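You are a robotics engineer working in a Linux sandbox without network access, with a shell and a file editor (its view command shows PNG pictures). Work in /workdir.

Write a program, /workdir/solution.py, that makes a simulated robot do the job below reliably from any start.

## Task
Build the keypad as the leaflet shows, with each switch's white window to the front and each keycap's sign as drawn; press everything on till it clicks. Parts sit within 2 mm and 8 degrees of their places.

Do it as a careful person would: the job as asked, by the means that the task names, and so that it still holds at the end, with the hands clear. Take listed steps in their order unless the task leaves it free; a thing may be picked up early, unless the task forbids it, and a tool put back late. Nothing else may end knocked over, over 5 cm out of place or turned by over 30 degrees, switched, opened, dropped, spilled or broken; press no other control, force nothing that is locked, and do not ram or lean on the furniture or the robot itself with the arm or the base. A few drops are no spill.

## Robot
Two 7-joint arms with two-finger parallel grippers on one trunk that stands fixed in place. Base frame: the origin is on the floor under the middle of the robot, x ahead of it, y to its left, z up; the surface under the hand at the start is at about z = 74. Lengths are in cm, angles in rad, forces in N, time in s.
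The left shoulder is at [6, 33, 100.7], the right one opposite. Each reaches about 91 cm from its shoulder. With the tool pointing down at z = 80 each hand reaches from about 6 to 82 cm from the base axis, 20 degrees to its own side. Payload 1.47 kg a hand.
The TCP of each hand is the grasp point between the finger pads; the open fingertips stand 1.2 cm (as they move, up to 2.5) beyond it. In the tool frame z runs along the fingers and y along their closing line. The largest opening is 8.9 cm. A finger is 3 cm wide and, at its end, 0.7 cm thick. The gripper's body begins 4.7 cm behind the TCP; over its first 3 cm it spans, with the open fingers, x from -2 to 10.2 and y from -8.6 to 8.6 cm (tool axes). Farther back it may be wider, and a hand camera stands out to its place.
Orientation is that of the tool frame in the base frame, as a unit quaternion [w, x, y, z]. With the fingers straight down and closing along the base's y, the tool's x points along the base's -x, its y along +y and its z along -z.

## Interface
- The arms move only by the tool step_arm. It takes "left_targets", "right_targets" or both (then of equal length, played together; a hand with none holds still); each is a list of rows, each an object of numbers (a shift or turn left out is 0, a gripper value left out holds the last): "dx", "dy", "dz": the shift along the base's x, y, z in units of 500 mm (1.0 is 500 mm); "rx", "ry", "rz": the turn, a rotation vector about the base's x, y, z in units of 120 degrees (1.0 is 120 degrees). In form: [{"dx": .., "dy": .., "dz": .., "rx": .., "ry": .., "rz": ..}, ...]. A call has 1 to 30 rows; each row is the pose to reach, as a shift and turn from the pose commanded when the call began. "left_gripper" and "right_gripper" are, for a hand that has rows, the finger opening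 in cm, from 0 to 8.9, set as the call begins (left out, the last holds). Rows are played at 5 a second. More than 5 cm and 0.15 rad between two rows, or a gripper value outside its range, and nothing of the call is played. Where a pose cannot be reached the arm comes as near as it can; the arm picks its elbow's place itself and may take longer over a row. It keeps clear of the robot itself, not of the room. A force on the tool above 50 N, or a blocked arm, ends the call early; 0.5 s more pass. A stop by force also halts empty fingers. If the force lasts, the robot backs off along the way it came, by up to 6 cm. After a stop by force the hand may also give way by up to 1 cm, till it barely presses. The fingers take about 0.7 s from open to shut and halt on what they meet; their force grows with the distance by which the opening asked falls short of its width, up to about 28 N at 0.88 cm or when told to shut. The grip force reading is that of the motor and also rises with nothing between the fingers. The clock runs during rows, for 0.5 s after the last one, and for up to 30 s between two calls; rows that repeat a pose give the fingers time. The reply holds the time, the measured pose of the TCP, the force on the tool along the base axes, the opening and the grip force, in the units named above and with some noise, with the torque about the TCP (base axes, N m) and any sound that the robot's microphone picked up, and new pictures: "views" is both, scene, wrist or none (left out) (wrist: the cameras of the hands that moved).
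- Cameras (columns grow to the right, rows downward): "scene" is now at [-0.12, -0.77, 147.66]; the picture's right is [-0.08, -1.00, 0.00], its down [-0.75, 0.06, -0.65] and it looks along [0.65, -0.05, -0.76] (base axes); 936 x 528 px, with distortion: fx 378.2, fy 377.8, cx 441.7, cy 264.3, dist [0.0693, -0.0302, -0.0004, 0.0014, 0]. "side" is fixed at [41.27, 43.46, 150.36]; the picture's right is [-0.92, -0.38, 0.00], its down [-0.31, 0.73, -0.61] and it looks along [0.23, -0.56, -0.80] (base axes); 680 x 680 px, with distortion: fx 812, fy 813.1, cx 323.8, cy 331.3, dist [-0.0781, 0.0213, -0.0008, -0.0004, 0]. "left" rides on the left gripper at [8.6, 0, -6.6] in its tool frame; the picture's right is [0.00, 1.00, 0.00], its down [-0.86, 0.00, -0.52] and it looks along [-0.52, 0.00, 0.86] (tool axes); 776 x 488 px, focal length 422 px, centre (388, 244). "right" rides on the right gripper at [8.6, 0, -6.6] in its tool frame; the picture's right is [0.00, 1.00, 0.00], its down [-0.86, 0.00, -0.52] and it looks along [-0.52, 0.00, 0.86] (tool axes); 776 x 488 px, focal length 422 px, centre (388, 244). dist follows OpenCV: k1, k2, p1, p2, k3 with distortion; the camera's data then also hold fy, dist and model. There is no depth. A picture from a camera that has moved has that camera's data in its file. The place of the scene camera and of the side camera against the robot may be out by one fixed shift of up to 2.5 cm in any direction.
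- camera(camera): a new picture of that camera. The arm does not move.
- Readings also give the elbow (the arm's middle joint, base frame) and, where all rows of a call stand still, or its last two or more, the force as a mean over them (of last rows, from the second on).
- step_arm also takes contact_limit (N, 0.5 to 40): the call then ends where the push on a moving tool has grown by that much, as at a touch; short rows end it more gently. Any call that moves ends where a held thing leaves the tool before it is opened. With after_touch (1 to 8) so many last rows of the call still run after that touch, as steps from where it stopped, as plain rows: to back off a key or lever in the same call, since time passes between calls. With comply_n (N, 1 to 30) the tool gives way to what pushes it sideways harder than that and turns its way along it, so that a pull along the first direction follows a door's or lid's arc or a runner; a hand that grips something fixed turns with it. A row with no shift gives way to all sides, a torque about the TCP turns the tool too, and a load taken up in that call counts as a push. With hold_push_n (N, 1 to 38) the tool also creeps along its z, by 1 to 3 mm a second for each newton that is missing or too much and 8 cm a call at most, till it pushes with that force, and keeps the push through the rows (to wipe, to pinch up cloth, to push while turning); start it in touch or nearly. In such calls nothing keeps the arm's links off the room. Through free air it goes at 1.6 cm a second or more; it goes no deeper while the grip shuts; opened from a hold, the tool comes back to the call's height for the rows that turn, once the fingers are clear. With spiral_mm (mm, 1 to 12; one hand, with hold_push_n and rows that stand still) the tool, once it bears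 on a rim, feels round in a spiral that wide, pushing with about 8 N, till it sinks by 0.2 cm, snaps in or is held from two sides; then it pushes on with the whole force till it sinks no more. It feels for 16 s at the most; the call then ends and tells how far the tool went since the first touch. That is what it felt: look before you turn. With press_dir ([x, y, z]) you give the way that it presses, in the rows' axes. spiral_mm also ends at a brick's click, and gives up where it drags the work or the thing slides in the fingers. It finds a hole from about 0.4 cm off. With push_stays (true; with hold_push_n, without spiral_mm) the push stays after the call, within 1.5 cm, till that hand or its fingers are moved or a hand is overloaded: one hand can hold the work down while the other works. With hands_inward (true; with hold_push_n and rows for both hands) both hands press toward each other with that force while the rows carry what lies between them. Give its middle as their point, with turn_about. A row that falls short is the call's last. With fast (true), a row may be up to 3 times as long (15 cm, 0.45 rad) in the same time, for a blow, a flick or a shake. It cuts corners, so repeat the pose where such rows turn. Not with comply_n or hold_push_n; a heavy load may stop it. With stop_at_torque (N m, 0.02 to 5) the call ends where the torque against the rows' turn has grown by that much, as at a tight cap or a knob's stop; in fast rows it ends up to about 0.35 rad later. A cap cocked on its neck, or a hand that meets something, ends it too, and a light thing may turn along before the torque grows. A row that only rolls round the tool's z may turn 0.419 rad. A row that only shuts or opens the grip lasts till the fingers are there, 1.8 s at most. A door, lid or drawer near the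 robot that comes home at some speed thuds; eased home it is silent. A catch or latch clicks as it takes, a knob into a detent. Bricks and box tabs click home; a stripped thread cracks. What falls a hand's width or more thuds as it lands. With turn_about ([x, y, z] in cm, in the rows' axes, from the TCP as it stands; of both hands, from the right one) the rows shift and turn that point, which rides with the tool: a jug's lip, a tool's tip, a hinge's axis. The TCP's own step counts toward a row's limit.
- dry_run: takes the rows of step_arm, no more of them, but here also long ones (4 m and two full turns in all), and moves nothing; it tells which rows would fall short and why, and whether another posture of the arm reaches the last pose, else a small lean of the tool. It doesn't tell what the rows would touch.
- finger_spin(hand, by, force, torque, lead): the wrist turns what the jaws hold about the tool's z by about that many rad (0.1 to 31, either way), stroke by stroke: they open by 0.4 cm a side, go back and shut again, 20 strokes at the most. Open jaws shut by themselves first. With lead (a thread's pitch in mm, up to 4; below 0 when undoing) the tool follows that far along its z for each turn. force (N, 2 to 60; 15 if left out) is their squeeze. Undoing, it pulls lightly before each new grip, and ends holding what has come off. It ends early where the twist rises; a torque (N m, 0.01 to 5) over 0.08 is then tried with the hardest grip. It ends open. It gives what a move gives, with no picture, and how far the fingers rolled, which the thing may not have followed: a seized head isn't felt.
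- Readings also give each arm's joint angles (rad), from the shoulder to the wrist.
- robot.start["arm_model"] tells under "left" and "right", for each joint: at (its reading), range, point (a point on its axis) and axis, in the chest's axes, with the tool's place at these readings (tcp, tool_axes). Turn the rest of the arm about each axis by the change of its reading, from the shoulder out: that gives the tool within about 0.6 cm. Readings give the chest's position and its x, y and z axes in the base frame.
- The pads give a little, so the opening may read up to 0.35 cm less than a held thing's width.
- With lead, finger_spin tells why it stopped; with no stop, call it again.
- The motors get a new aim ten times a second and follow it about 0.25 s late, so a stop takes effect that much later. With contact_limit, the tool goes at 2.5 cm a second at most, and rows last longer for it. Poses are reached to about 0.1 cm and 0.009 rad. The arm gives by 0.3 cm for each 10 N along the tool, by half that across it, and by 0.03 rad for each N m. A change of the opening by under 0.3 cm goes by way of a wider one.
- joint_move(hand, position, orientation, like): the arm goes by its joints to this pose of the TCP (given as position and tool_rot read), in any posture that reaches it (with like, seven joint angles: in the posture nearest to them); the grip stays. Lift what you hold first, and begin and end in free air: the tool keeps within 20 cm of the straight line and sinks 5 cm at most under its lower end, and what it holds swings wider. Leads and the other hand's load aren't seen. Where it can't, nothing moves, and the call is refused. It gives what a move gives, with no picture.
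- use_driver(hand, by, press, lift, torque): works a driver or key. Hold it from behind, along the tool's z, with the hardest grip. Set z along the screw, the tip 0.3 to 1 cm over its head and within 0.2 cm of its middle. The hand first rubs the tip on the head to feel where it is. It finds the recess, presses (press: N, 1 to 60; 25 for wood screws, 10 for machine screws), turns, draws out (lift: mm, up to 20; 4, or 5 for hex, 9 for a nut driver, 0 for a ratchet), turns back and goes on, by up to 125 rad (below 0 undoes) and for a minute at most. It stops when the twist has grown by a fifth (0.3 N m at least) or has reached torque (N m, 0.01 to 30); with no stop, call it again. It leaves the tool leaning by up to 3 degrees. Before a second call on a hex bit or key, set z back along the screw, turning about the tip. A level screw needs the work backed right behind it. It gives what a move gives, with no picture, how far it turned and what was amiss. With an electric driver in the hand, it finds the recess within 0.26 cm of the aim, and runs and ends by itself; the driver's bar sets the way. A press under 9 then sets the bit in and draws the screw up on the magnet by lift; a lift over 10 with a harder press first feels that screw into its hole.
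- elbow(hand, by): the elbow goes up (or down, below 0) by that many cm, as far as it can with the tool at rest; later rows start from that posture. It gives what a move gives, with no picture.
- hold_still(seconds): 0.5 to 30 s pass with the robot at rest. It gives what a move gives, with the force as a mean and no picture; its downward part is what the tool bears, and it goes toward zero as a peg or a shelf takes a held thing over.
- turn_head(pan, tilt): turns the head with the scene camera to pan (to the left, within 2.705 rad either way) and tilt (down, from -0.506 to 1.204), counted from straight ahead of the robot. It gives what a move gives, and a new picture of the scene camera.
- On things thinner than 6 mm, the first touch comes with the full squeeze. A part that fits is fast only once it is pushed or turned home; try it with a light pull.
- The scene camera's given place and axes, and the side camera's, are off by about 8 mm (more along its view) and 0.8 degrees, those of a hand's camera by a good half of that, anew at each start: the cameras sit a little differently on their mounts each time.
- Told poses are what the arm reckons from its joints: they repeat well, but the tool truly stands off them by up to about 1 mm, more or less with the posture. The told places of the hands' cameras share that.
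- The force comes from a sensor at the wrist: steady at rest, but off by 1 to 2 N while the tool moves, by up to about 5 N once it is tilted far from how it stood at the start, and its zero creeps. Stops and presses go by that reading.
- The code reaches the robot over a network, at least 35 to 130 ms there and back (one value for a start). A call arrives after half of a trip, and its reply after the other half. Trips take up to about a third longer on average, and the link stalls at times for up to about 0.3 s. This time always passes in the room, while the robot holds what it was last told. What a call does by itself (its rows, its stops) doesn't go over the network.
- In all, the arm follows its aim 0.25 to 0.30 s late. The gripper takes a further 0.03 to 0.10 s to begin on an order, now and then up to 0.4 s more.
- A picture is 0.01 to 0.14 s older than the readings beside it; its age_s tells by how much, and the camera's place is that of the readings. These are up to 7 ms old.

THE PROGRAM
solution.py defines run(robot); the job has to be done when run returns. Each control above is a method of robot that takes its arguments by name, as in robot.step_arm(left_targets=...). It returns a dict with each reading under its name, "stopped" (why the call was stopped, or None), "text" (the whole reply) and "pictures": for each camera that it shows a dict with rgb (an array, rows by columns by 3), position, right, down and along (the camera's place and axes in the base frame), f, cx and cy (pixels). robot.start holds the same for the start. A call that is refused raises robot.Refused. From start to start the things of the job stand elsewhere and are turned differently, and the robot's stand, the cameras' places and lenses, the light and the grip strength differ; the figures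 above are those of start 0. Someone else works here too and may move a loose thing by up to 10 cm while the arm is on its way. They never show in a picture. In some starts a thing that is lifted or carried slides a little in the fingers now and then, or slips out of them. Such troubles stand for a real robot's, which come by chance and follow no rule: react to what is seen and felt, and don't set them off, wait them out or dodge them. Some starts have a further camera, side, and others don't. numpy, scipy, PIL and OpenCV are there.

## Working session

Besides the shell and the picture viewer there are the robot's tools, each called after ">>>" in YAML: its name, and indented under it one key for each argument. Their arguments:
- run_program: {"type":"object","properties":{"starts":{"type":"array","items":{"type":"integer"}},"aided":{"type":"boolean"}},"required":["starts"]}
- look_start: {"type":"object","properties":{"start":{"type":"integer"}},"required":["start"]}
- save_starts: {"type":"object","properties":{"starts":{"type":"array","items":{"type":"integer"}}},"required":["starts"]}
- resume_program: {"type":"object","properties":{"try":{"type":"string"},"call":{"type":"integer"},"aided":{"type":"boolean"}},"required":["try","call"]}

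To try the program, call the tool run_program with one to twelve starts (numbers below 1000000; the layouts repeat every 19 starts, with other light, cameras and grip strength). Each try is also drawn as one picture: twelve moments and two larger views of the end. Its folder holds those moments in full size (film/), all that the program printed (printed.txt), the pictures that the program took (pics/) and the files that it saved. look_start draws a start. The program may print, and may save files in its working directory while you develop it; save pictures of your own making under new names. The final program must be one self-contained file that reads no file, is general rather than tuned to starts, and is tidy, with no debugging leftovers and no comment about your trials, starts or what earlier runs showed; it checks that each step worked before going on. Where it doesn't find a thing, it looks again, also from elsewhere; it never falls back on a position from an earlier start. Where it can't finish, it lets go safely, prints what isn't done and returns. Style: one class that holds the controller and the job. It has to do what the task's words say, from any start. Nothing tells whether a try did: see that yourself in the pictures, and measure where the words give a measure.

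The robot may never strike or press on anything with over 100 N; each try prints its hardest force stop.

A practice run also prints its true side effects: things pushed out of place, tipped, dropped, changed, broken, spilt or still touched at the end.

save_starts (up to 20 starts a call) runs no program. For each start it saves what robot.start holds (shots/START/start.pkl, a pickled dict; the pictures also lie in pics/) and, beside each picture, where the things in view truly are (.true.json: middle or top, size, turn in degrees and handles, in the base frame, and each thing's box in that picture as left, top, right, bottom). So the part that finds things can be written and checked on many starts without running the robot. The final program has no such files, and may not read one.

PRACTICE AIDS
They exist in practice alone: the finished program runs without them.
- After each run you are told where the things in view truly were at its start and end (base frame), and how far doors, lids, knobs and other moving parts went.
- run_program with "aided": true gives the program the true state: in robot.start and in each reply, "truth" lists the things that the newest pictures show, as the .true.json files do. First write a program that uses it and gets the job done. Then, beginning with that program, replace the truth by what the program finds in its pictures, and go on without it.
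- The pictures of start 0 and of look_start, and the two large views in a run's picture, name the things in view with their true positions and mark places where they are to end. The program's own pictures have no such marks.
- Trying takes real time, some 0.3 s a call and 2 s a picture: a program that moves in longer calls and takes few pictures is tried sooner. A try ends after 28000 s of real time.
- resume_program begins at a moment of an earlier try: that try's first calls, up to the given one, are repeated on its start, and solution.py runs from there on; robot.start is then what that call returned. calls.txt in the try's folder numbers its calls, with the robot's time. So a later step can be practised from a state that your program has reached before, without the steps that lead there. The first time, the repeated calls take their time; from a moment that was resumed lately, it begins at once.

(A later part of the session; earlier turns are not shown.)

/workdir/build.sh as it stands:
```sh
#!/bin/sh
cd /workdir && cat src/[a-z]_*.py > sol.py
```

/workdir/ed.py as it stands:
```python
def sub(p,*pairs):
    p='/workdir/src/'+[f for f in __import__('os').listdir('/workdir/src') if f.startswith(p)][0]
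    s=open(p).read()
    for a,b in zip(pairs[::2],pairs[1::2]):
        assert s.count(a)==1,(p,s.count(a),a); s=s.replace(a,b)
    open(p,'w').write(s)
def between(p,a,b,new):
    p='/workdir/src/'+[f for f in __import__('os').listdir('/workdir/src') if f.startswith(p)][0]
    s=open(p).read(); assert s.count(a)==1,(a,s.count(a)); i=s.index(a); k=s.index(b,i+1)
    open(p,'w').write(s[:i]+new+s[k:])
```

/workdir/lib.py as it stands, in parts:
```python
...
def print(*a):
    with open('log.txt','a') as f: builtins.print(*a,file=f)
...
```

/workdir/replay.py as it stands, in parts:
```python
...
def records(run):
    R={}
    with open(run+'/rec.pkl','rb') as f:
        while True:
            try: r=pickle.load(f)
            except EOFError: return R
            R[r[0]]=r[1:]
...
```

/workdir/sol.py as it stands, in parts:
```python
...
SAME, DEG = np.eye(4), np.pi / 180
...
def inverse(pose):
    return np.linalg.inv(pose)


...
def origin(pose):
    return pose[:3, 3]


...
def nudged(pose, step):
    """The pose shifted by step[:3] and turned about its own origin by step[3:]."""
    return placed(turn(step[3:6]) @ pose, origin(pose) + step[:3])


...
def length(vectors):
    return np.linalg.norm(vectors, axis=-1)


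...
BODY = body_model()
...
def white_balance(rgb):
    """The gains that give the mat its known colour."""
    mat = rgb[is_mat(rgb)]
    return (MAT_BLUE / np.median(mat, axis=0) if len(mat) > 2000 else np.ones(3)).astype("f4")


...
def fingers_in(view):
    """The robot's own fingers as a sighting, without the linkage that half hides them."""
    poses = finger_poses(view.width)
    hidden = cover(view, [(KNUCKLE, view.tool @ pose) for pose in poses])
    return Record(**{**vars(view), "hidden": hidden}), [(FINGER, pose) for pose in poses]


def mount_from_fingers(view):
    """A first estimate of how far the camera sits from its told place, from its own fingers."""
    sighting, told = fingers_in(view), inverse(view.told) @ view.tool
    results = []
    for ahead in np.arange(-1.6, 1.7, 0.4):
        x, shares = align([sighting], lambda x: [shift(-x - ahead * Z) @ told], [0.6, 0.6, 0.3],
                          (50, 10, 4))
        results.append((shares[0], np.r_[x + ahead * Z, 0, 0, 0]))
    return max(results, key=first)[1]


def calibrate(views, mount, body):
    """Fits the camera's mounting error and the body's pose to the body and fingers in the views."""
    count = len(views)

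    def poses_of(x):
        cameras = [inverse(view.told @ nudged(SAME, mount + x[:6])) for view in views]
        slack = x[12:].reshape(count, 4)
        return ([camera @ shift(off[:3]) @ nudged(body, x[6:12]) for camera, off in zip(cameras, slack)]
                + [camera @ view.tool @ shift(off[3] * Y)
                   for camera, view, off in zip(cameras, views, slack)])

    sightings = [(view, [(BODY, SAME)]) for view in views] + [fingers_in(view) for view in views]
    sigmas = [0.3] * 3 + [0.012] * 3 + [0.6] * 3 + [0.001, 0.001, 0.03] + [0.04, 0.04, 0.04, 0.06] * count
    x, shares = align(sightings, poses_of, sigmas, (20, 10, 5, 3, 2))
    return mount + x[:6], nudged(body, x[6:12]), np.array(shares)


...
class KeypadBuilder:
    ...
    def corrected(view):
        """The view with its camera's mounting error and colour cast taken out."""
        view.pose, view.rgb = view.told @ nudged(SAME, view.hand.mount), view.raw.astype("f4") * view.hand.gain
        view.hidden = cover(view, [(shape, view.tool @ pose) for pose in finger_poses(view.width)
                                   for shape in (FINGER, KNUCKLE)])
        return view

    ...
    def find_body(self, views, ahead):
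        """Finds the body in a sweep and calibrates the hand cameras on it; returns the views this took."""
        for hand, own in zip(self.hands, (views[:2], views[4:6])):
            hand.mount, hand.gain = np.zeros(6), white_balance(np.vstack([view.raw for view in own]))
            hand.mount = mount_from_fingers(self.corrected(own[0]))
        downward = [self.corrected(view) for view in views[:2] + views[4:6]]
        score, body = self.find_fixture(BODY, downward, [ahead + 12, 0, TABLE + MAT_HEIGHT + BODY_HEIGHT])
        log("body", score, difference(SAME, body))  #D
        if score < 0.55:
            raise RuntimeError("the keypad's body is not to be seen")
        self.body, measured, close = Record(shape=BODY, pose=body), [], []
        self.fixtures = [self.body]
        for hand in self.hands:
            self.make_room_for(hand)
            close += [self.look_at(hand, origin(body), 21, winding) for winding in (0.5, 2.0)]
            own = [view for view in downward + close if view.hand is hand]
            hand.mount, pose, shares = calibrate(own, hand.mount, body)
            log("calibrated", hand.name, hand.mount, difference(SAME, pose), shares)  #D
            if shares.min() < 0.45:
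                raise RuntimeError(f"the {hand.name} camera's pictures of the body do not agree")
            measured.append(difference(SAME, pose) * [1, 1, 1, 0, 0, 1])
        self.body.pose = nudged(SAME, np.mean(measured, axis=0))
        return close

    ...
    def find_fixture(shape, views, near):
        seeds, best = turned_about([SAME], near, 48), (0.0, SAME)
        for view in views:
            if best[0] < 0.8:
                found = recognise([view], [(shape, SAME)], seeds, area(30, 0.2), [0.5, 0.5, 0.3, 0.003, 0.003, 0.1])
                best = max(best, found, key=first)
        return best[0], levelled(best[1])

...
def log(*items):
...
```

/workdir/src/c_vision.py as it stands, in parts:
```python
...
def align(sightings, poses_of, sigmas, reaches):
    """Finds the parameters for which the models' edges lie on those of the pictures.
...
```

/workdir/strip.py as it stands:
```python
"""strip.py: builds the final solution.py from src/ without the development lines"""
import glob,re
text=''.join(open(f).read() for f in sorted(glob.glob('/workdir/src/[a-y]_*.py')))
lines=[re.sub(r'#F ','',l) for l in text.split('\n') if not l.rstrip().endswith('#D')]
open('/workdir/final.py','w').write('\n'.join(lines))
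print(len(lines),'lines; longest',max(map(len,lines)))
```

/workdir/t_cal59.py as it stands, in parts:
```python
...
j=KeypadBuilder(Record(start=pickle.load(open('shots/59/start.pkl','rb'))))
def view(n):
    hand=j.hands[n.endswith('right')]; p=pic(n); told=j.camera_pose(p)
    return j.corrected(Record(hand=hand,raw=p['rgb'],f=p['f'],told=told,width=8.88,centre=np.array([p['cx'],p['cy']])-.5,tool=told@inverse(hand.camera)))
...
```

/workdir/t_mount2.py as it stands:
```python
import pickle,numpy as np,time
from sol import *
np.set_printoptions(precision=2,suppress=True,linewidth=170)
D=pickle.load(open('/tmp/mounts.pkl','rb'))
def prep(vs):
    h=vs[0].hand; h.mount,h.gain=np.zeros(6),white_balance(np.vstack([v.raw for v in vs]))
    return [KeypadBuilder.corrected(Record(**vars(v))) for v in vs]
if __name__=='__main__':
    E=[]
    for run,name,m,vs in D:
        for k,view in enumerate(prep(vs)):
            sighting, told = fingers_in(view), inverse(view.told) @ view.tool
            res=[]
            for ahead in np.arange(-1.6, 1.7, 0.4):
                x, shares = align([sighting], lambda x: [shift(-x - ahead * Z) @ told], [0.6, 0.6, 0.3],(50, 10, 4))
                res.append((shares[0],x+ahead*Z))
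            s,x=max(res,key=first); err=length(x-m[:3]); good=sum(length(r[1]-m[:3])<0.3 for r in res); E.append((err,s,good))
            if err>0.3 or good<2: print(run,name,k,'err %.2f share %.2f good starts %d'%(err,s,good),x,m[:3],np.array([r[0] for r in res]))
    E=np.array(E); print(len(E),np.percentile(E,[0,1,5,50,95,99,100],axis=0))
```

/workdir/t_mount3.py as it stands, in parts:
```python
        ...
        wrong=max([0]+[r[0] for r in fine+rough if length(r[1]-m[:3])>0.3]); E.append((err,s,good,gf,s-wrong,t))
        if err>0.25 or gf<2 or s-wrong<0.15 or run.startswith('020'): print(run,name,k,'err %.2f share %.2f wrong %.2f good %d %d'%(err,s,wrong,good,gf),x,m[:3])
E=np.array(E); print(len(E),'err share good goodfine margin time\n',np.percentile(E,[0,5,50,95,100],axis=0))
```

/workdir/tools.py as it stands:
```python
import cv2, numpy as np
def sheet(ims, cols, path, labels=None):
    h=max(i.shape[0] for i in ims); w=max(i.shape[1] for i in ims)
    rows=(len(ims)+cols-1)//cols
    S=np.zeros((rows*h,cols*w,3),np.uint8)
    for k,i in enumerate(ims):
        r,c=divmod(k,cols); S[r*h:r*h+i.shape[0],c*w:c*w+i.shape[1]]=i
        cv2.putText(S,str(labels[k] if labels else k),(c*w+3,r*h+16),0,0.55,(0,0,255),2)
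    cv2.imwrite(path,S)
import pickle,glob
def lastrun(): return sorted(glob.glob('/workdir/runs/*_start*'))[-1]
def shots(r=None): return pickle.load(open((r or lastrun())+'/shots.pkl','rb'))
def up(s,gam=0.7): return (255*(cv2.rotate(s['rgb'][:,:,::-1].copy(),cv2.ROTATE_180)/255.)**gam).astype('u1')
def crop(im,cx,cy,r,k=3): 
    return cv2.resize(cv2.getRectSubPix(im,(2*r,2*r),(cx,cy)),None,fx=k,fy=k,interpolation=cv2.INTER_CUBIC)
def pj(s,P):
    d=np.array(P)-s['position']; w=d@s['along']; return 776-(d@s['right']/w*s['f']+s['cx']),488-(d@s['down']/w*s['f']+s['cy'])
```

```bash
cd /workdir && python - <<'EOF'
s=open('t_mount3.py').read()
a=s.index('def new'); b=s.index('E=[]')
s=s[:a]+'''def new2(view):
    sighting = fingers_in(view)
    def fitted(start, sigmas, reaches):
        x, shares = align([sighting], lambda x: [inverse(view.told @ nudged(SAME, start + x)) @ view.tool], sigmas, reaches)
        return shares[0], start + x
    sig=[0.6, 0.6, 0.3, 0.002, 0.002, 0.012]
    rough = sorted((fitted(np.r_[ahead * Z, 0, 0, 0], sig, (50, 10, 4)) for ahead in np.arange(-2.2, 2.3, 0.2)), key=first)
    return rough,[fitted(start, sig, (10, 5, 3, 2)) for _, start in rough[-5:]]
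def new(view):
    return [[(s,x[:3]) for s,x in part] for part in new2(view)]
'''+s[b:]
open('t_mount4.py','w').write(s.replace('s-wrong<0.15','s-wrong<0.2'))
EOF
(OMP_NUM_THREADS=1 python t_mount4.py 0 > /tmp/m0.txt & OMP_NUM_THREADS=1 python t_mount4.py 1 > /tmp/m1.txt; wait); cat /tmp/m0.txt /tmp/m1.txt
```

```text
020_59_013 right 0 err 0.04 share 0.82 wrong 0.55 good 3 3 [ 0.53  0.08 -0.42] [ 0.5   0.06 -0.42]
020_59_013 right 1 err 0.04 share 0.81 wrong 0.41 good 3 3 [ 0.53  0.08 -0.43] [ 0.5   0.06 -0.42]
58 err share good goodfine margin time
 [[0.   0.68 2.   2.   0.24 1.24]
 [0.02 0.74 3.   2.85 0.27 1.29]
 [0.05 0.83 3.   4.   0.38 1.61]
 [0.14 0.89 4.15 5.   0.48 1.93]
 [0.16 0.9  5.   5.   0.48 2.09]]
017_start29 right 0 err 0.08 share 0.77 wrong 0.58 good 4 4 [ 0.46 -0.07 -1.15] [ 0.38 -0.07 -1.16]
019_start53 right 0 err 0.13 share 0.70 wrong 0.60 good 3 2 [ 0.26 -0.08 -0.27] [ 0.35 -0.17 -0.23]
020_59_048 right 0 err 0.04 share 0.82 wrong 0.46 good 2 3 [ 0.53  0.08 -0.43] [ 0.5   0.06 -0.42]
020_59_048 right 1 err 0.04 share 0.80 wrong 0.47 good 4 4 [ 0.53  0.08 -0.43] [ 0.5   0.06 -0.42]
58 err share good goodfine margin time
 [[0.01 0.7  2.   2.   0.1  1.2 ]
 [0.02 0.74 2.   2.   0.22 1.25]
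 [0.07 0.8  4.   3.5  0.33 1.56]
 [0.13 0.84 4.   5.   0.4  2.01]
 [0.18 0.88 5.   5.   0.44 2.16]]
```

```bash
cd /workdir && cp -r src old/src_ctx10b && python - <<'EOF'
from ed import *
between('d','def mount_from_fingers(view):','def calibrate(views, mount, body):','''def mount_from_fingers(view):
    """A first estimate of how far the camera sits from its told place, from its own fingers."""
    sighting = fingers_in(view)

    def fitted(start, reaches):
        x, shares = align([sighting], lambda x: [inverse(view.told @ nudged(SAME, start + x)) @ view.tool],
                          [0.6, 0.6, 0.3, 0.002, 0.002, 0.012], reaches)
        return shares[0], start + x

    rough = [fitted(np.r_[ahead * Z, 0, 0, 0], (50, 10, 4)) for ahead in np.arange(-2.2, 2.3, 0.15)]
    return max((fitted(start, (10, 5, 3, 2)) for _, start in sorted(rough, key=first)[-6:]), key=first)[1]


''')
sub('f','if shares.min() < 0.45:','if shares.min() < 0.55:')
EOF
./build.sh && python strip.py && python t_lint.py && python t_cal59.py
cat > t_surv2.py <<'EOF'
import sys,glob,re,replay,numpy as np,sol,cv2
from sol import *
cv2.setNumThreads(1); np.set_printoptions(precision=3,suppress=True,linewidth=170)
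out=[]
for run in sorted(glob.glob('runs/01[789]_*')+glob.glob('runs/011_*'))[int(sys.argv[1])::2]:
    old=[np.array((a+' '+b).split(),float) for a,b in re.findall(r'calibrated \w+ \[(.*?)\] \[(.*?)\]',open(run+'/log.txt').read())]
    R=replay.records(run); j=replay.job(run,None,'/dev/null'); ns=[n for n,r in R.items() if r[0]=='camera'][:12]
    V=[replay.view(run,n,j,R) for n in ns]; own=[V[:2]+V[8:10],V[4:6]+V[10:12]]
    for hand,o in zip(j.hands,own):
        hand.mount,hand.gain=np.zeros(6),white_balance(np.vstack([v.raw for v in o[:2]])); hand.mount=mount_from_fingers(j.corrected(o[0]))
    score,body=j.find_fixture(BODY,[j.corrected(v) for o in own for v in o[:2]],[60,0,76.4]); P=[]
    for hand,o,w in zip(j.hands,own,old):
        m,pose,sh=calibrate([j.corrected(v) for v in o],hand.mount,body); P.append(origin(pose))
        out.append((length(m[:3]-w[:3]),length(m[3:]-w[3:6]),length(origin(pose)-w[6:9]),sh.min(),length(P[0]-P[-1])))
print(len(out),'dmount drot dbody minshare L-R\n',np.percentile(out,[0,50,90,100],axis=0))
EOF
(OMP_NUM_THREADS=1 python t_surv2.py 0 > /tmp/m0.txt 2>&1 & OMP_NUM_THREADS=1 python t_surv2.py 1 > /tmp/m1.txt 2>&1; wait); cat /tmp/m0.txt /tmp/m1.txt
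```

```text
1750 lines; longest 116
unused method __init__
unused global run
long edge_profiles 54
undefined []
[]
left from fingers [-0.075 -0.198 -0.309 -0.     0.     0.01 ]
right from fingers [ 0.527  0.078 -0.424 -0.     0.    -0.012]
body 0.8408687230718449 [59.852 -3.031 76.326  0.     0.    -0.002]
left [-0.074 -0.149 -0.333  0.005  0.001  0.01 ] [59.735 -2.975 76.356  0.    -0.    -0.   ] [0.883 0.893 0.885 0.888 0.868 0.824 0.877 0.863]
right [ 0.482  0.055 -0.419 -0.002  0.004 -0.013] [59.704 -3.032 76.362 -0.     0.    -0.   ] [0.901 0.923 0.872 0.912 0.822 0.812 0.81  0.776]
left from fingers [-0.076 -0.197 -0.311 -0.     0.     0.01 ]
right from fingers [ 0.529  0.078 -0.426 -0.     0.    -0.012]
body 0.8192137685563301 [59.906 -3.052 76.366  0.     0.    -0.001]
left [-0.071 -0.142 -0.339  0.006  0.001  0.011] [59.73  -3.005 76.358  0.     0.    -0.   ] [0.911 0.923 0.894 0.881 0.847 0.811 0.909 0.86 ]
right [ 0.497  0.053 -0.421 -0.002  0.003 -0.012] [59.72  -3.071 76.383 -0.     0.    -0.001] [0.952 0.949 0.865 0.919 0.824 0.809 0.809 0.773]
40 dmount drot dbody minshare L-R
 [[0.001 0.    0.001 0.682 0.   ]
 [0.005 0.    0.005 0.77  0.009]
 [0.006 0.001 0.006 0.801 0.136]
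 [0.009 0.001 0.009 0.86  0.248]]
40 dmount drot dbody minshare L-R
 [[0.001 0.    0.001 0.692 0.   ]
 [0.005 0.    0.005 0.759 0.015]
 [0.007 0.001 0.007 0.809 0.17 ]
 [0.008 0.001 0.008 0.843 0.285]]
```

```bash
cd /workdir && cp final.py solution.py && cp final.py old/sol_021.py && python -c "import solution"
```

```text
(no output)
```

>>> run_program:
  starts: [71,72,73,74,75,76,77,78,79,80,81,82]

```text
start 71: the program ran to its end; ended at 492 s after 401 calls; force stops 0; side effects: none; picture: runs/022_start71/film.png
truly, at the start (base frame, cm): key switch middle [61.7, 18.5, 75.8], turned -90.0 degrees; key switch middle [61.7, 15.3, 75.8], turned 0.0 degrees; key switch middle [61.7, 12.1, 75.8], turned -90.0 degrees; key switch middle [61.7, 8.9, 75.8], turned -90.0 degrees; key switch middle [55.7, 18.5, 75.8], turned -180.0 degrees; key switch middle [55.7, 15.3, 75.8], turned -90.0 degrees; key switch middle [55.7, 12.1, 75.8], turned 0.0 degrees; key switch middle [55.7, 8.9, 75.8], turned -90.0 degrees; blue screen middle [45.6, -3.1, 74.8], turned -13.0 degrees; blue keycap middle [57.7, -23.2, 75.2], turned -86.0 degrees; green keycap middle [52.7, -23.2, 75.2], turned -98.0 degrees; purple keycap middle [62.7, -19.0, 75.2], turned -10.0 degrees; red keycap middle [50.8, -13.9, 75.2], turned -175.0 degrees; white keycap middle [56.8, -14.5, 75.2], turned -38.0 degrees; yellow keycap middle [62.7, -14.8, 75.2], turned -174.0 degrees; orange keycap middle [52.7, -19.0, 75.2], turned -83.0 degrees
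truly, at the end (base frame, cm): key switch middle [59.9, -0.2, 76.5], turned -89.0 degrees; key switch middle [59.9, 1.9, 76.5], turned -90.0 degrees; key switch middle [59.8, -4.4, 76.5], turned -90.0 degrees; key switch middle [55.9, -0.2, 76.5], turned -90.0 degrees; key switch middle [55.8, -4.4, 76.5], turned -90.0 degrees; key switch middle [59.9, -2.3, 76.5], turned -90.0 degrees; key switch middle [55.9, 1.9, 76.5], turned -90.0 degrees; key switch middle [55.9, -2.3, 76.5], turned -90.0 degrees; blue screen middle [63.8, -1.3, 76.6], turned -90.0 degrees; blue keycap middle [59.9, 1.9, 77.5], turned -90.0 degrees; green keycap middle [59.9, -0.2, 77.5], turned -90.0 degrees; purple keycap middle [59.9, -2.3, 77.5], turned -90.0 degrees; red keycap middle [59.8, -4.4, 77.5], turned -90.0 degrees; white keycap middle [55.9, 1.9, 77.5], turned -90.0 degrees; yellow keycap middle [55.9, -0.2, 77.5], turned -90.0 degrees; orange keycap middle [55.9, -2.3, 77.5], turned -89.0 degrees
The keypad is built.

start 72: the program ran to its end; ended at 720 s after 499 calls; force stops 0; side effects: none; picture: runs/022_start72/film.png
truly, at the start (base frame, cm): key switch middle [61.7, 18.5, 75.8], turned -90.0 degrees; key switch middle [61.7, 15.3, 75.8], turned 0.0 degrees; key switch middle [61.7, 12.1, 75.8], turned -90.0 degrees; key switch middle [61.7, 8.9, 75.8], turned -90.0 degrees; key switch middle [55.7, 18.5, 75.8], turned -180.0 degrees; key switch middle [55.7, 15.3, 75.8], turned -90.0 degrees; key switch middle [55.7, 12.1, 75.8], turned 0.0 degrees; key switch middle [55.7, 8.9, 75.8], turned -90.0 degrees; blue screen middle [48.1, 16.9, 75.3], turned 65.0 degrees; blue keycap middle [57.7, -23.2, 75.2], turned -86.0 degrees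; green keycap middle [52.7, -23.2, 75.2], turned -98.0 degrees; purple keycap middle [62.7, -19.0, 75.2], turned -10.0 degrees; red keycap middle [52.7, -14.8, 75.2], turned -80.0 degrees; white keycap middle [57.7, -14.8, 75.2], turned -95.0 degrees; yellow keycap middle [64.7, -13.3, 75.2], turned -54.0 degrees; orange keycap middle [52.7, -19.0, 75.2], turned -83.0 degrees
truly, at the end (base frame, cm): key switch middle [59.8, -2.4, 76.5], turned -90.0 degrees; key switch middle [59.8, 1.8, 76.5], turned -90.0 degrees; key switch middle [59.8, -4.5, 76.5], turned -89.0 degrees; key switch middle [55.8, -4.5, 76.5], turned -90.0 degrees; key switch middle [55.8, -2.4, 76.5], turned -90.0 degrees; key switch middle [59.8, -0.3, 76.5], turned -90.0 degrees; key switch middle [55.8, 1.8, 76.5], turned -90.0 degrees; key switch middle [55.8, -0.3, 76.5], turned -90.0 degrees; blue screen middle [63.7, -1.3, 76.6], turned -90.0 degrees; blue keycap middle [59.8, 1.8, 77.5], turned -89.0 degrees; green keycap middle [59.8, -0.3, 77.5], turned -89.0 degrees; purple keycap middle [59.8, -2.4, 77.5], turned -89.0 degrees; red keycap middle [59.8, -4.5, 77.5], turned -89.0 degrees; white keycap middle [55.8, 1.8, 77.5], turned -90.0 degrees; yellow keycap middle [55.8, -0.3, 77.5], turned -90.0 degrees; orange keycap middle [55.8, -2.4, 77.5], turned -90.0 degrees
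the part slipped out of the fingers; looking again
The keypad is built.

start 73: the program ran to its end; ended at 611 s after 427 calls; force stops 0; side effects: none; picture: runs/022_start73/film.png
truly, at the start (base frame, cm): key switch middle [71.7, 18.5, 75.8], turned -90.0 degrees; key switch middle [71.7, 15.3, 75.8], turned 0.0 degrees; key switch middle [71.7, 12.1, 75.8], turned -90.0 degrees; key switch middle [71.7, 8.9, 75.8], turned -90.0 degrees; key switch middle [65.7, 18.5, 75.8], turned -180.0 degrees; key switch middle [65.7, 15.3, 75.8], turned -90.0 degrees; key switch middle [65.7, 12.1, 75.8], turned 0.0 degrees; key switch middle [65.7, 8.9, 75.8], turned -90.0 degrees; blue screen middle [76.1, 12.2, 75.3], turned -157.0 degrees; blue keycap middle [67.7, -23.2, 75.2], turned -86.0 degrees; green keycap middle [62.7, -23.2, 75.2], turned -98.0 degrees; purple keycap middle [72.7, -19.0, 75.2], turned -10.0 degrees; red keycap middle [61.5, -13.0, 75.2], turned 151.0 degrees; white keycap middle [67.7, -14.8, 75.2], turned -95.0 degrees; yellow keycap middle [73.8, -13.7, 75.2], turned -112.0 degrees; orange keycap middle [62.5, -17.9, 75.2], turned -72.0 degrees
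truly, at the end (base frame, cm): key switch middle [69.9, -0.3, 76.5], turned -90.0 degrees; key switch middle [69.8, 1.8, 76.5], turned -90.0 degrees; key switch middle [65.9, -4.5, 76.5], turned -90.0 degrees; key switch middle [65.9, -2.4, 76.5], turned -91.0 degrees; key switch middle [65.9, -0.3, 76.5], turned -90.0 degrees; key switch middle [69.9, -2.4, 76.5], turned -90.0 degrees; key switch middle [65.8, 1.8, 76.5], turned -90.0 degrees; key switch middle [69.9, -4.5, 76.5], turned -90.0 degrees; blue screen middle [73.8, -1.3, 76.6], turned -90.0 degrees; blue keycap middle [69.8, 1.8, 77.5], turned -90.0 degrees; green keycap middle [69.9, -0.3, 77.5], turned -90.0 degrees; purple keycap middle [69.9, -2.4, 77.5], turned -90.0 degrees; red keycap middle [69.9, -4.5, 77.5], turned -90.0 degrees; white keycap middle [65.8, 1.8, 77.5], turned -90.0 degrees; yellow keycap middle [65.9, -0.3, 77.5], turned -91.0 degrees; orange keycap middle [65.9, -2.4, 77.5], turned -90.0 degrees
The keypad is built.

start 74: the program ran to its end; ended at 3152 s after 1270 calls; force stops 0; side effects: none; picture: runs/022_start74/film.png
truly, at the start (base frame, cm): key switch middle [61.7, 18.5, 75.8], turned -90.0 degrees; key switch middle [61.7, 15.3, 75.8], turned 0.0 degrees; key switch middle [61.7, 12.1, 75.8], turned -90.0 degrees; key switch middle [61.7, 8.9, 75.8], turned -90.0 degrees; key switch middle [55.7, 18.5, 75.8], turned -180.0 degrees; key switch middle [55.7, 15.3, 75.8], turned -90.0 degrees; key switch middle [55.7, 12.1, 75.8], turned 0.0 degrees; key switch middle [55.7, 8.9, 75.8], turned -90.0 degrees; blue screen middle [66.9, 11.8, 75.3], turned -81.0 degrees; blue keycap middle [57.7, -23.2, 75.2], turned -86.0 degrees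; green keycap middle [52.7, -23.2, 75.2], turned -98.0 degrees; purple keycap middle [62.7, -19.0, 75.2], turned -10.0 degrees; red keycap middle [52.7, -14.8, 75.2], turned -80.0 degrees; white keycap middle [56.7, -13.4, 75.2], turned -160.0 degrees; yellow keycap middle [62.7, -14.8, 75.2], turned -174.0 degrees; orange keycap middle [52.7, -19.0, 75.2], turned -83.0 degrees
truly, at the end (base frame, cm): key switch middle [59.9, -0.2, 76.5], turned -90.0 degrees; key switch middle [55.9, -4.4, 76.5], turned -90.0 degrees; key switch middle [59.9, 1.9, 76.5], turned -90.0 degrees; key switch middle [59.9, -2.3, 76.5], turned -91.0 degrees; key switch middle [55.9, 1.9, 76.5], turned -90.0 degrees; key switch middle [55.9, -0.2, 76.5], turned -90.0 degrees; key switch middle [55.9, -2.3, 76.5], turned -90.0 degrees; key switch middle [59.9, -4.4, 76.5], turned -90.0 degrees; blue screen middle [63.8, -1.3, 76.6], turned -90.0 degrees; blue keycap middle [59.9, 1.9, 77.5], turned -90.0 degrees; green keycap middle [59.9, -0.2, 77.5], turned -90.0 degrees; purple keycap middle [59.9, -2.3, 77.5], turned -90.0 degrees; red keycap middle [59.9, -4.4, 77.5], turned -90.0 degrees; white keycap middle [58.0, -4.0, 77.3], turned -93.0 degrees; yellow keycap middle [55.9, -0.2, 77.5], turned -90.0 degrees; orange keycap middle [55.9, -2.3, 77.5], turned -90.0 degrees
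the part slipped out of the fingers; looking again
the part slipped out of the fingers; looking again
no white keycap is to be seen; mapping the bench again
no white keycap is to be seen; mapping the bench again
no white keycap is to be seen; mapping the bench again
no white keycap is to be seen; mapping the bench again
no white keycap is to be seen; mapping the bench again
the white keycap could not be fitted
Not in place: white keycap, knob, knob

start 75: the program ran to its end; ended at 545 s after 400 calls; force stops 0; side effects: none; picture: runs/022_start75/film.png
truly, at the start (base frame, cm): key switch middle [61.7, 8.5, 75.8], turned -90.0 degrees; key switch middle [61.7, 5.3, 75.8], turned 0.0 degrees; key switch middle [61.7, 2.1, 75.8], turned -90.0 degrees; key switch middle [61.7, -1.1, 75.8], turned -90.0 degrees; key switch middle [55.7, 8.5, 75.8], turned -180.0 degrees; key switch middle [55.7, 5.3, 75.8], turned -90.0 degrees; key switch middle [55.7, 2.1, 75.8], turned 0.0 degrees; key switch middle [55.7, -1.1, 75.8], turned -90.0 degrees; blue screen middle [70.4, -1.8, 75.3], turned -110.0 degrees; blue keycap middle [57.7, -33.2, 75.2], turned -86.0 degrees; green keycap middle [51.6, -33.2, 75.2], turned -178.0 degrees; purple keycap middle [62.7, -29.0, 75.2], turned -10.0 degrees; red keycap middle [51.5, -24.1, 75.2], turned 123.0 degrees; white keycap middle [57.7, -24.8, 75.2], turned -95.0 degrees; yellow keycap middle [62.7, -24.8, 75.2], turned -174.0 degrees; orange keycap middle [51.1, -29.5, 75.2], turned 58.0 degrees
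truly, at the end (base frame, cm): key switch middle [55.7, -10.3, 76.5], turned -90.0 degrees; key switch middle [59.7, -8.2, 76.5], turned -90.0 degrees; key switch middle [59.7, -14.5, 76.5], turned -90.0 degrees; key switch middle [59.7, -10.3, 76.5], turned -90.0 degrees; key switch middle [55.7, -14.5, 76.5], turned -90.0 degrees; key switch middle [55.7, -12.4, 76.5], turned -90.0 degrees; key switch middle [55.7, -8.2, 76.5], turned -90.0 degrees; key switch middle [59.7, -12.4, 76.5], turned -89.0 degrees; blue screen middle [63.6, -11.3, 76.6], turned -90.0 degrees; blue keycap middle [59.7, -8.2, 77.5], turned -90.0 degrees; green keycap middle [59.7, -10.3, 77.5], turned -90.0 degrees; purple keycap middle [59.7, -12.4, 77.5], turned -90.0 degrees; red keycap middle [59.7, -14.5, 77.5], turned -90.0 degrees; white keycap middle [55.7, -8.2, 77.5], turned -89.0 degrees; yellow keycap middle [55.7, -10.3, 77.5], turned -91.0 degrees; orange keycap middle [55.7, -12.4, 77.5], turned -90.0 degrees
The keypad is built.

start 76: the program ran to its end; ended at 536 s after 393 calls; force stops 0; side effects: none; picture: runs/022_start76/film.png
truly, at the start (base frame, cm): key switch middle [66.7, 13.5, 75.8], turned -90.0 degrees; key switch middle [66.7, 10.3, 75.8], turned 0.0 degrees; key switch middle [66.7, 7.1, 75.8], turned -90.0 degrees; key switch middle [66.7, 3.9, 75.8], turned -90.0 degrees; key switch middle [60.7, 13.5, 75.8], turned -180.0 degrees; key switch middle [60.7, 10.3, 75.8], turned -90.0 degrees; key switch middle [60.7, 7.1, 75.8], turned 0.0 degrees; key switch middle [60.7, 3.9, 75.8], turned -90.0 degrees; blue screen middle [57.3, 19.5, 75.7], turned -52.0 degrees; blue keycap middle [62.7, -28.2, 75.2], turned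 -86.0 degrees; green keycap middle [57.7, -28.2, 75.2], turned -98.0 degrees; purple keycap middle [67.7, -24.0, 75.2], turned -10.0 degrees; red keycap middle [59.3, -18.8, 75.2], turned -12.0 degrees; white keycap middle [62.7, -19.8, 75.2], turned -95.0 degrees; yellow keycap middle [67.2, -17.9, 75.2], turned 4.0 degrees; orange keycap middle [57.7, -24.0, 75.2], turned -83.0 degrees
truly, at the end (base frame, cm): key switch middle [60.9, -3.1, 76.5], turned -89.0 degrees; key switch middle [64.9, -3.1, 76.5], turned -90.0 degrees; key switch middle [60.9, -5.2, 76.5], turned -90.0 degrees; key switch middle [60.9, -7.3, 76.5], turned -91.0 degrees; key switch middle [60.9, -9.4, 76.5], turned -91.0 degrees; key switch middle [64.9, -7.3, 76.5], turned -90.0 degrees; key switch middle [64.9, -9.4, 76.5], turned -90.0 degrees; key switch middle [64.9, -5.2, 76.5], turned -91.0 degrees; blue screen middle [68.8, -6.3, 76.6], turned -90.0 degrees; blue keycap middle [64.9, -3.1, 77.5], turned -90.0 degrees; green keycap middle [64.9, -5.2, 77.5], turned -91.0 degrees; purple keycap middle [64.9, -7.3, 77.5], turned -90.0 degrees; red keycap middle [64.9, -9.4, 77.5], turned -90.0 degrees; white keycap middle [60.9, -3.1, 77.5], turned -90.0 degrees; yellow keycap middle [60.9, -5.2, 77.5], turned -90.0 degrees; orange keycap middle [60.9, -7.3, 77.5], turned -90.0 degrees
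The keypad is built.

start 77: the program ran to its end; ended at 548 s after 414 calls; force stops 0; side effects: none; picture: runs/022_start77/film.png
truly, at the start (base frame, cm): key switch middle [61.7, 23.5, 75.8], turned -90.0 degrees; key switch middle [61.7, 20.3, 75.8], turned 0.0 degrees; key switch middle [61.7, 17.1, 75.8], turned -90.0 degrees; key switch middle [61.7, 13.9, 75.8], turned -90.0 degrees; key switch middle [55.7, 23.5, 75.8], turned -180.0 degrees; key switch middle [55.7, 20.3, 75.8], turned -90.0 degrees; key switch middle [55.7, 17.1, 75.8], turned 0.0 degrees; key switch middle [55.7, 13.9, 75.8], turned -90.0 degrees; blue screen middle [70.4, 6.8, 75.3], turned 104.0 degrees; blue keycap middle [57.7, -18.2, 75.2], turned -86.0 degrees; green keycap middle [54.3, -20.1, 75.2], turned -79.0 degrees; purple keycap middle [62.7, -14.0, 75.2], turned -10.0 degrees; red keycap middle [52.7, -9.8, 75.2], turned -80.0 degrees; white keycap middle [57.7, -9.8, 75.2], turned -95.0 degrees; yellow keycap middle [62.7, -9.8, 75.2], turned -174.0 degrees; orange keycap middle [52.7, -14.0, 75.2], turned -83.0 degrees
truly, at the end (base frame, cm): key switch middle [59.9, 4.7, 76.5], turned -90.0 degrees; key switch middle [55.9, 6.8, 76.5], turned -90.0 degrees; key switch middle [59.9, 6.8, 76.5], turned -90.0 degrees; key switch middle [59.9, 0.5, 76.5], turned -90.0 degrees; key switch middle [55.9, 0.5, 76.5], turned -90.0 degrees; key switch middle [59.9, 2.6, 76.5], turned -90.0 degrees; key switch middle [55.9, 2.6, 76.5], turned -90.0 degrees; key switch middle [55.9, 4.7, 76.5], turned -90.0 degrees; blue screen middle [63.8, 3.7, 76.6], turned -90.0 degrees; blue keycap middle [59.9, 6.8, 77.5], turned -90.0 degrees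; green keycap middle [59.9, 4.7, 77.5], turned -90.0 degrees; purple keycap middle [59.9, 2.6, 77.5], turned -90.0 degrees; red keycap middle [59.9, 0.5, 77.5], turned -90.0 degrees; white keycap middle [55.9, 6.8, 77.5], turned -90.0 degrees; yellow keycap middle [55.9, 4.7, 77.5], turned -90.0 degrees; orange keycap middle [55.9, 2.6, 77.5], turned -90.0 degrees
The keypad is built.

start 78: the program ran to its end; ended at 542 s after 407 calls; force stops 0; side effects: none; picture: runs/022_start78/film.png
truly, at the start (base frame, cm): key switch middle [61.7, 18.5, 75.8], turned -90.0 degrees; key switch middle [61.7, 15.3, 75.8], turned 0.0 degrees; key switch middle [61.7, 12.1, 75.8], turned -90.0 degrees; key switch middle [61.7, 8.9, 75.8], turned -90.0 degrees; key switch middle [55.7, 18.5, 75.8], turned -180.0 degrees; key switch middle [55.7, 15.3, 75.8], turned -90.0 degrees; key switch middle [55.7, 12.1, 75.8], turned 0.0 degrees; key switch middle [55.7, 8.9, 75.8], turned -90.0 degrees; blue screen middle [55.1, 23.5, 75.5], turned 25.0 degrees; blue keycap middle [58.9, -23.3, 75.2], turned 4.0 degrees; green keycap middle [52.7, -23.2, 75.2], turned -98.0 degrees; purple keycap middle [62.7, -19.0, 75.2], turned -10.0 degrees; red keycap middle [52.7, -14.8, 75.2], turned -80.0 degrees; white keycap middle [57.7, -14.8, 75.2], turned -95.0 degrees; yellow keycap middle [62.7, -14.8, 75.2], turned -174.0 degrees; orange keycap middle [52.7, -19.0, 75.2], turned -83.0 degrees
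truly, at the end (base frame, cm): key switch middle [59.9, -0.3, 76.5], turned -90.0 degrees; key switch middle [59.9, 1.8, 76.5], turned -90.0 degrees; key switch middle [59.9, -4.5, 76.5], turned -89.0 degrees; key switch middle [59.9, -2.4, 76.5], turned -91.0 degrees; key switch middle [55.9, -4.5, 76.5], turned -90.0 degrees; key switch middle [55.9, -0.3, 76.5], turned -90.0 degrees; key switch middle [55.9, 1.8, 76.5], turned -90.0 degrees; key switch middle [55.9, -2.4, 76.5], turned -90.0 degrees; blue screen middle [63.8, -1.3, 76.6], turned -90.0 degrees; blue keycap middle [59.9, 1.8, 77.5], turned -90.0 degrees; green keycap middle [59.9, -0.3, 77.5], turned -90.0 degrees; purple keycap middle [59.9, -2.4, 77.5], turned -90.0 degrees; red keycap middle [59.9, -4.5, 77.5], turned -90.0 degrees; white keycap middle [55.9, 1.8, 77.5], turned -90.0 degrees; yellow keycap middle [55.9, -0.3, 77.5], turned -90.0 degrees; orange keycap middle [55.9, -2.4, 77.5], turned -90.0 degrees
The keypad is built.

start 79: the program ran to its end; ended at 885 s after 557 calls; force stops 1, the hardest at 50 N; side effects: none; picture: runs/022_start79/film.png
truly, at the start (base frame, cm): key switch middle [61.7, 13.5, 75.8], turned -90.0 degrees; key switch middle [61.7, 10.3, 75.8], turned 0.0 degrees; key switch middle [61.7, 7.1, 75.8], turned -90.0 degrees; key switch middle [61.7, 3.9, 75.8], turned -90.0 degrees; key switch middle [55.7, 13.5, 75.8], turned -180.0 degrees; key switch middle [55.7, 10.3, 75.8], turned -90.0 degrees; key switch middle [55.7, 7.1, 75.8], turned 0.0 degrees; key switch middle [55.7, 3.9, 75.8], turned -90.0 degrees; blue screen middle [43.0, -12.9, 75.0], turned -101.0 degrees; blue keycap middle [57.7, -28.2, 75.2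], turned -86.0 degrees; green keycap middle [52.7, -28.2, 75.2], turned -98.0 degrees; purple keycap middle [62.7, -24.0, 75.2], turned -10.0 degrees; red keycap middle [51.6, -17.9, 75.2], turned -25.0 degrees; white keycap middle [57.7, -19.8, 75.2], turned -95.0 degrees; yellow keycap middle [62.7, -19.8, 75.2], turned -174.0 degrees; orange keycap middle [52.7, -24.0, 75.2], turned -83.0 degrees
truly, at the end (base frame, cm): key switch middle [59.7, -5.6, 76.5], turned -89.0 degrees; key switch middle [59.7, -3.5, 76.5], turned -89.0 degrees; key switch middle [59.7, -7.7, 76.5], turned -89.0 degrees; key switch middle [59.7, -9.8, 76.5], turned -89.0 degrees; key switch middle [55.7, -9.8, 76.5], turned -89.0 degrees; key switch middle [55.7, -5.6, 76.5], turned -89.0 degrees; key switch middle [55.7, -3.5, 76.5], turned -90.0 degrees; key switch middle [55.7, -7.7, 76.5], turned -90.0 degrees; blue screen middle [63.6, -6.6, 76.6], turned -89.0 degrees; blue keycap middle [59.7, -3.5, 77.5], turned -89.0 degrees; green keycap middle [59.7, -5.6, 77.5], turned -90.0 degrees; purple keycap middle [59.7, -7.7, 77.5], turned -89.0 degrees; red keycap middle [59.7, -9.8, 77.5], turned -89.0 degrees; white keycap middle [55.7, -3.5, 77.5], turned -89.0 degrees; yellow keycap middle [55.7, -5.6, 77.5], turned -90.0 degrees; orange keycap middle [55.7, -7.7, 77.5], turned -90.0 degrees
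the part slipped out of the fingers; looking again
the part slipped out of the fingers; looking again
the right hand ran into something; looking again
The keypad is built.

start 80: the program ran to its end; ended at 572 s after 413 calls; force stops 0; side effects: none; picture: runs/022_start80/film.png
truly, at the start (base frame, cm): key switch middle [61.7, 18.5, 75.8], turned -90.0 degrees; key switch middle [61.7, 15.3, 75.8], turned 0.0 degrees; key switch middle [61.7, 12.1, 75.8], turned -90.0 degrees; key switch middle [61.7, 8.9, 75.8], turned -90.0 degrees; key switch middle [55.7, 18.5, 75.8], turned -180.0 degrees; key switch middle [55.7, 15.3, 75.8], turned -90.0 degrees; key switch middle [55.7, 12.1, 75.8], turned 0.0 degrees; key switch middle [55.7, 8.9, 75.8], turned -90.0 degrees; blue screen middle [50.5, 12.6, 75.3], turned 25.0 degrees; blue keycap middle [57.7, -23.2, 75.2], turned -86.0 degrees; green keycap middle [52.7, -23.2, 75.2], turned -98.0 degrees; purple keycap middle [62.7, -19.0, 75.2], turned -10.0 degrees; red keycap middle [52.7, -14.8, 75.2], turned -80.0 degrees; white keycap middle [56.3, -13.1, 75.2], turned -121.0 degrees; yellow keycap middle [62.7, -14.8, 75.2], turned -174.0 degrees; orange keycap middle [52.7, -19.0, 75.2], turned -83.0 degrees
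truly, at the end (base frame, cm): key switch middle [59.8, -0.3, 76.5], turned -90.0 degrees; key switch middle [59.8, 1.8, 76.5], turned -90.0 degrees; key switch middle [59.8, -4.5, 76.5], turned -90.0 degrees; key switch middle [55.8, 1.7, 76.5], turned -90.0 degrees; key switch middle [55.8, -4.6, 76.5], turned -90.0 degrees; key switch middle [59.8, -2.4, 76.5], turned -90.0 degrees; key switch middle [55.8, -2.5, 76.5], turned -89.0 degrees; key switch middle [55.8, -0.4, 76.5], turned -90.0 degrees; blue screen middle [63.7, -1.4, 76.6], turned -89.0 degrees; blue keycap middle [59.8, 1.8, 77.5], turned -90.0 degrees; green keycap middle [59.8, -0.3, 77.5], turned -90.0 degrees; purple keycap middle [59.8, -2.4, 77.5], turned -90.0 degrees; red keycap middle [59.8, -4.5, 77.5], turned -90.0 degrees; white keycap middle [55.8, 1.7, 77.5], turned -90.0 degrees; yellow keycap middle [55.8, -0.4, 77.5], turned -90.0 degrees; orange keycap middle [55.8, -2.5, 77.5], turned -90.0 degrees
The keypad is built.

start 81: the program ran to its end; ended at 585 s after 433 calls; force stops 0; side effects: none; picture: runs/022_start81/film.png
truly, at the start (base frame, cm): key switch middle [61.7, 8.5, 75.8], turned -90.0 degrees; key switch middle [61.7, 5.3, 75.8], turned 0.0 degrees; key switch middle [61.7, 2.1, 75.8], turned -90.0 degrees; key switch middle [61.7, -1.1, 75.8], turned -90.0 degrees; key switch middle [55.7, 8.5, 75.8], turned -180.0 degrees; key switch middle [55.7, 5.3, 75.8], turned -90.0 degrees; key switch middle [55.7, 2.1, 75.8], turned 0.0 degrees; key switch middle [55.7, -1.1, 75.8], turned -90.0 degrees; blue screen middle [75.4, 10.3, 75.3], turned -4.0 degrees; blue keycap middle [57.7, -33.2, 75.2], turned -86.0 degrees; green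 keycap middle [52.7, -33.2, 75.2], turned -98.0 degrees; purple keycap middle [62.7, -29.0, 75.2], turned -10.0 degrees; red keycap middle [53.4, -23.8, 75.2], turned -111.0 degrees; white keycap middle [57.7, -24.8, 75.2], turned -95.0 degrees; yellow keycap middle [62.7, -24.8, 75.2], turned -174.0 degrees; orange keycap middle [52.7, -29.0, 75.2], turned -83.0 degrees
truly, at the end (base frame, cm): key switch middle [55.6, -10.4, 76.5], turned -90.0 degrees; key switch middle [55.6, -12.5, 76.5], turned -89.0 degrees; key switch middle [59.7, -14.6, 76.5], turned -89.0 degrees; key switch middle [55.6, -8.3, 76.5], turned -89.0 degrees; key switch middle [55.7, -14.6, 76.5], turned -89.0 degrees; key switch middle [59.6, -10.4, 76.5], turned -89.0 degrees; key switch middle [59.6, -8.3, 76.5], turned -89.0 degrees; key switch middle [59.6, -12.5, 76.5], turned -90.0 degrees; blue screen middle [63.5, -11.4, 76.6], turned -90.0 degrees; blue keycap middle [59.6, -8.3, 77.5], turned -89.0 degrees; green keycap middle [59.6, -10.4, 77.5], turned -90.0 degrees; purple keycap middle [59.6, -12.5, 77.5], turned -89.0 degrees; red keycap middle [59.7, -14.6, 77.5], turned -89.0 degrees; white keycap middle [55.6, -8.3, 77.5], turned -90.0 degrees; yellow keycap middle [55.6, -10.4, 77.5], turned -89.0 degrees; orange keycap middle [55.6, -12.5, 77.5], turned -90.0 degrees
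The keypad is built.

start 82: the program ran to its end; ended at 528 s after 392 calls; force stops 0; side effects: none; picture: runs/022_start82/film.png
truly, at the start (base frame, cm): key switch middle [66.7, 23.5, 75.8], turned -90.0 degrees; key switch middle [66.7, 20.3, 75.8], turned 0.0 degrees; key switch middle [66.7, 17.1, 75.8], turned -90.0 degrees; key switch middle [66.7, 13.9, 75.8], turned -90.0 degrees; key switch middle [60.7, 23.5, 75.8], turned -180.0 degrees; key switch middle [60.7, 20.3, 75.8], turned -90.0 degrees; key switch middle [60.7, 17.1, 75.8], turned 0.0 degrees; key switch middle [60.7, 13.9, 75.8], turned -90.0 degrees; blue screen middle [54.8, 6.2, 75.3], turned -178.0 degrees; blue keycap middle [62.7, -18.2, 75.2], turned -86.0 degrees; green keycap middle [56.6, -17.9, 75.2], turned -112.0 degrees; purple keycap middle [67.7, -14.0, 75.2], turned -10.0 degrees; red keycap middle [57.6, -7.9, 75.2], turned 82.0 degrees; white keycap middle [62.7, -9.8, 75.2], turned -95.0 degrees; yellow keycap middle [66.4, -9.0, 75.2], turned -71.0 degrees; orange keycap middle [57.7, -14.0, 75.2], turned -83.0 degrees
truly, at the end (base frame, cm): key switch middle [64.7, 6.7, 76.5], turned -90.0 degrees; key switch middle [60.7, 4.6, 76.5], turned -89.0 degrees; key switch middle [64.7, 2.5, 76.5], turned -90.0 degrees; key switch middle [64.7, 4.6, 76.5], turned -90.0 degrees; key switch middle [60.7, 0.4, 76.5], turned -90.0 degrees; key switch middle [60.7, 6.7, 76.5], turned -90.0 degrees; key switch middle [60.7, 2.5, 76.5], turned -91.0 degrees; key switch middle [64.7, 0.4, 76.5], turned -90.0 degrees; blue screen middle [68.6, 3.6, 76.6], turned -91.0 degrees; blue keycap middle [64.7, 6.7, 77.5], turned -90.0 degrees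; green keycap middle [64.7, 4.6, 77.5], turned -90.0 degrees; purple keycap middle [64.7, 2.5, 77.5], turned -90.0 degrees; red keycap middle [64.7, 0.4, 77.5], turned -90.0 degrees; white keycap middle [60.7, 6.7, 77.5], turned -90.0 degrees; yellow keycap middle [60.7, 4.6, 77.5], turned -90.0 degrees; orange keycap middle [60.7, 2.5, 77.5], turned -90.0 degrees
The keypad is built.
```

```bash
cd /workdir; ls runs | tail -14 | tr '\n' ' '; echo; cat runs/022_start74/printed.txt; ls runs/022_start74/pics/*.png | wc -l; python - <<'EOF'
import glob,cv2,json,numpy as np
from tools import sheet
def num(p): return int(p.split('/')[-1].split('_')[0])
fs=sorted(glob.glob('/workdir/runs/022_start74/pics/*.png'),key=num)
print([f.split('/')[-1][:-4] for f in fs if 380<num(f)<640])
EOF
grep -n -v -E "step_arm$|camera$" runs/022_start79/calls.txt | head -20; grep -n -v -E "step_arm$|camera$" runs/022_start74/calls.txt | head
```

```text
020_start69 020_start70 022_start71 022_start72 022_start73 022_start74 022_start75 022_start76 022_start77 022_start78 022_start79 022_start80 022_start81 022_start82 
the part slipped out of the fingers; looking again
the part slipped out of the fingers; looking again
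no white keycap is to be seen; mapping the bench again
no white keycap is to be seen; mapping the bench again
no white keycap is to be seen; mapping the bench again
no white keycap is to be seen; mapping the bench again
no white keycap is to be seen; mapping the bench again
the white keycap could not be fitted
Not in place: white keycap, knob, knob
394
['387_right', '398_right', '405_right', '417_right', '424_right', '435_right', '442_right', '453_right', '460_right', '473_left', '482_right', '484_right', '486_right', '488_right', '491_right', '494_right', '496_right', '498_right', '500_right', '504_right', '507_left', '509_left', '511_left', '513_left', '518_right', '521_left', '523_left', '525_left', '530_right', '532_right', '534_right', '536_right', '538_right', '542_left', '545_left', '547_left', '549_left', '553_right', '555_right', '557_right', '560_right', '564_left', '566_left', '568_left', '570_left', '575_right', '578_left', '580_left', '582_left', '586_right', '590_left', '592_left', '594_left', '596_left', '600_right', '603_left', '605_left', '608_left', '612_right', '614_right', '617_left', '619_left', '621_left', '623_left', '628_right', '630_right', '632_right', '634_right', '638_left']
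1:1 1.6 s joint_move
10:10 14.3 s joint_move
1:1 1.8 s joint_move
10:10 8.8 s joint_move
647:647 1217.8 s joint_move
656:656 1225.8 s joint_move
801:801 1692.3 s joint_move
810:810 1700.5 s joint_move
963:963 2191.1 s joint_move
972:972 2200.8 s joint_move
1122:1122 2697.6 s joint_move
1131:1131 2706.7 s joint_move
```

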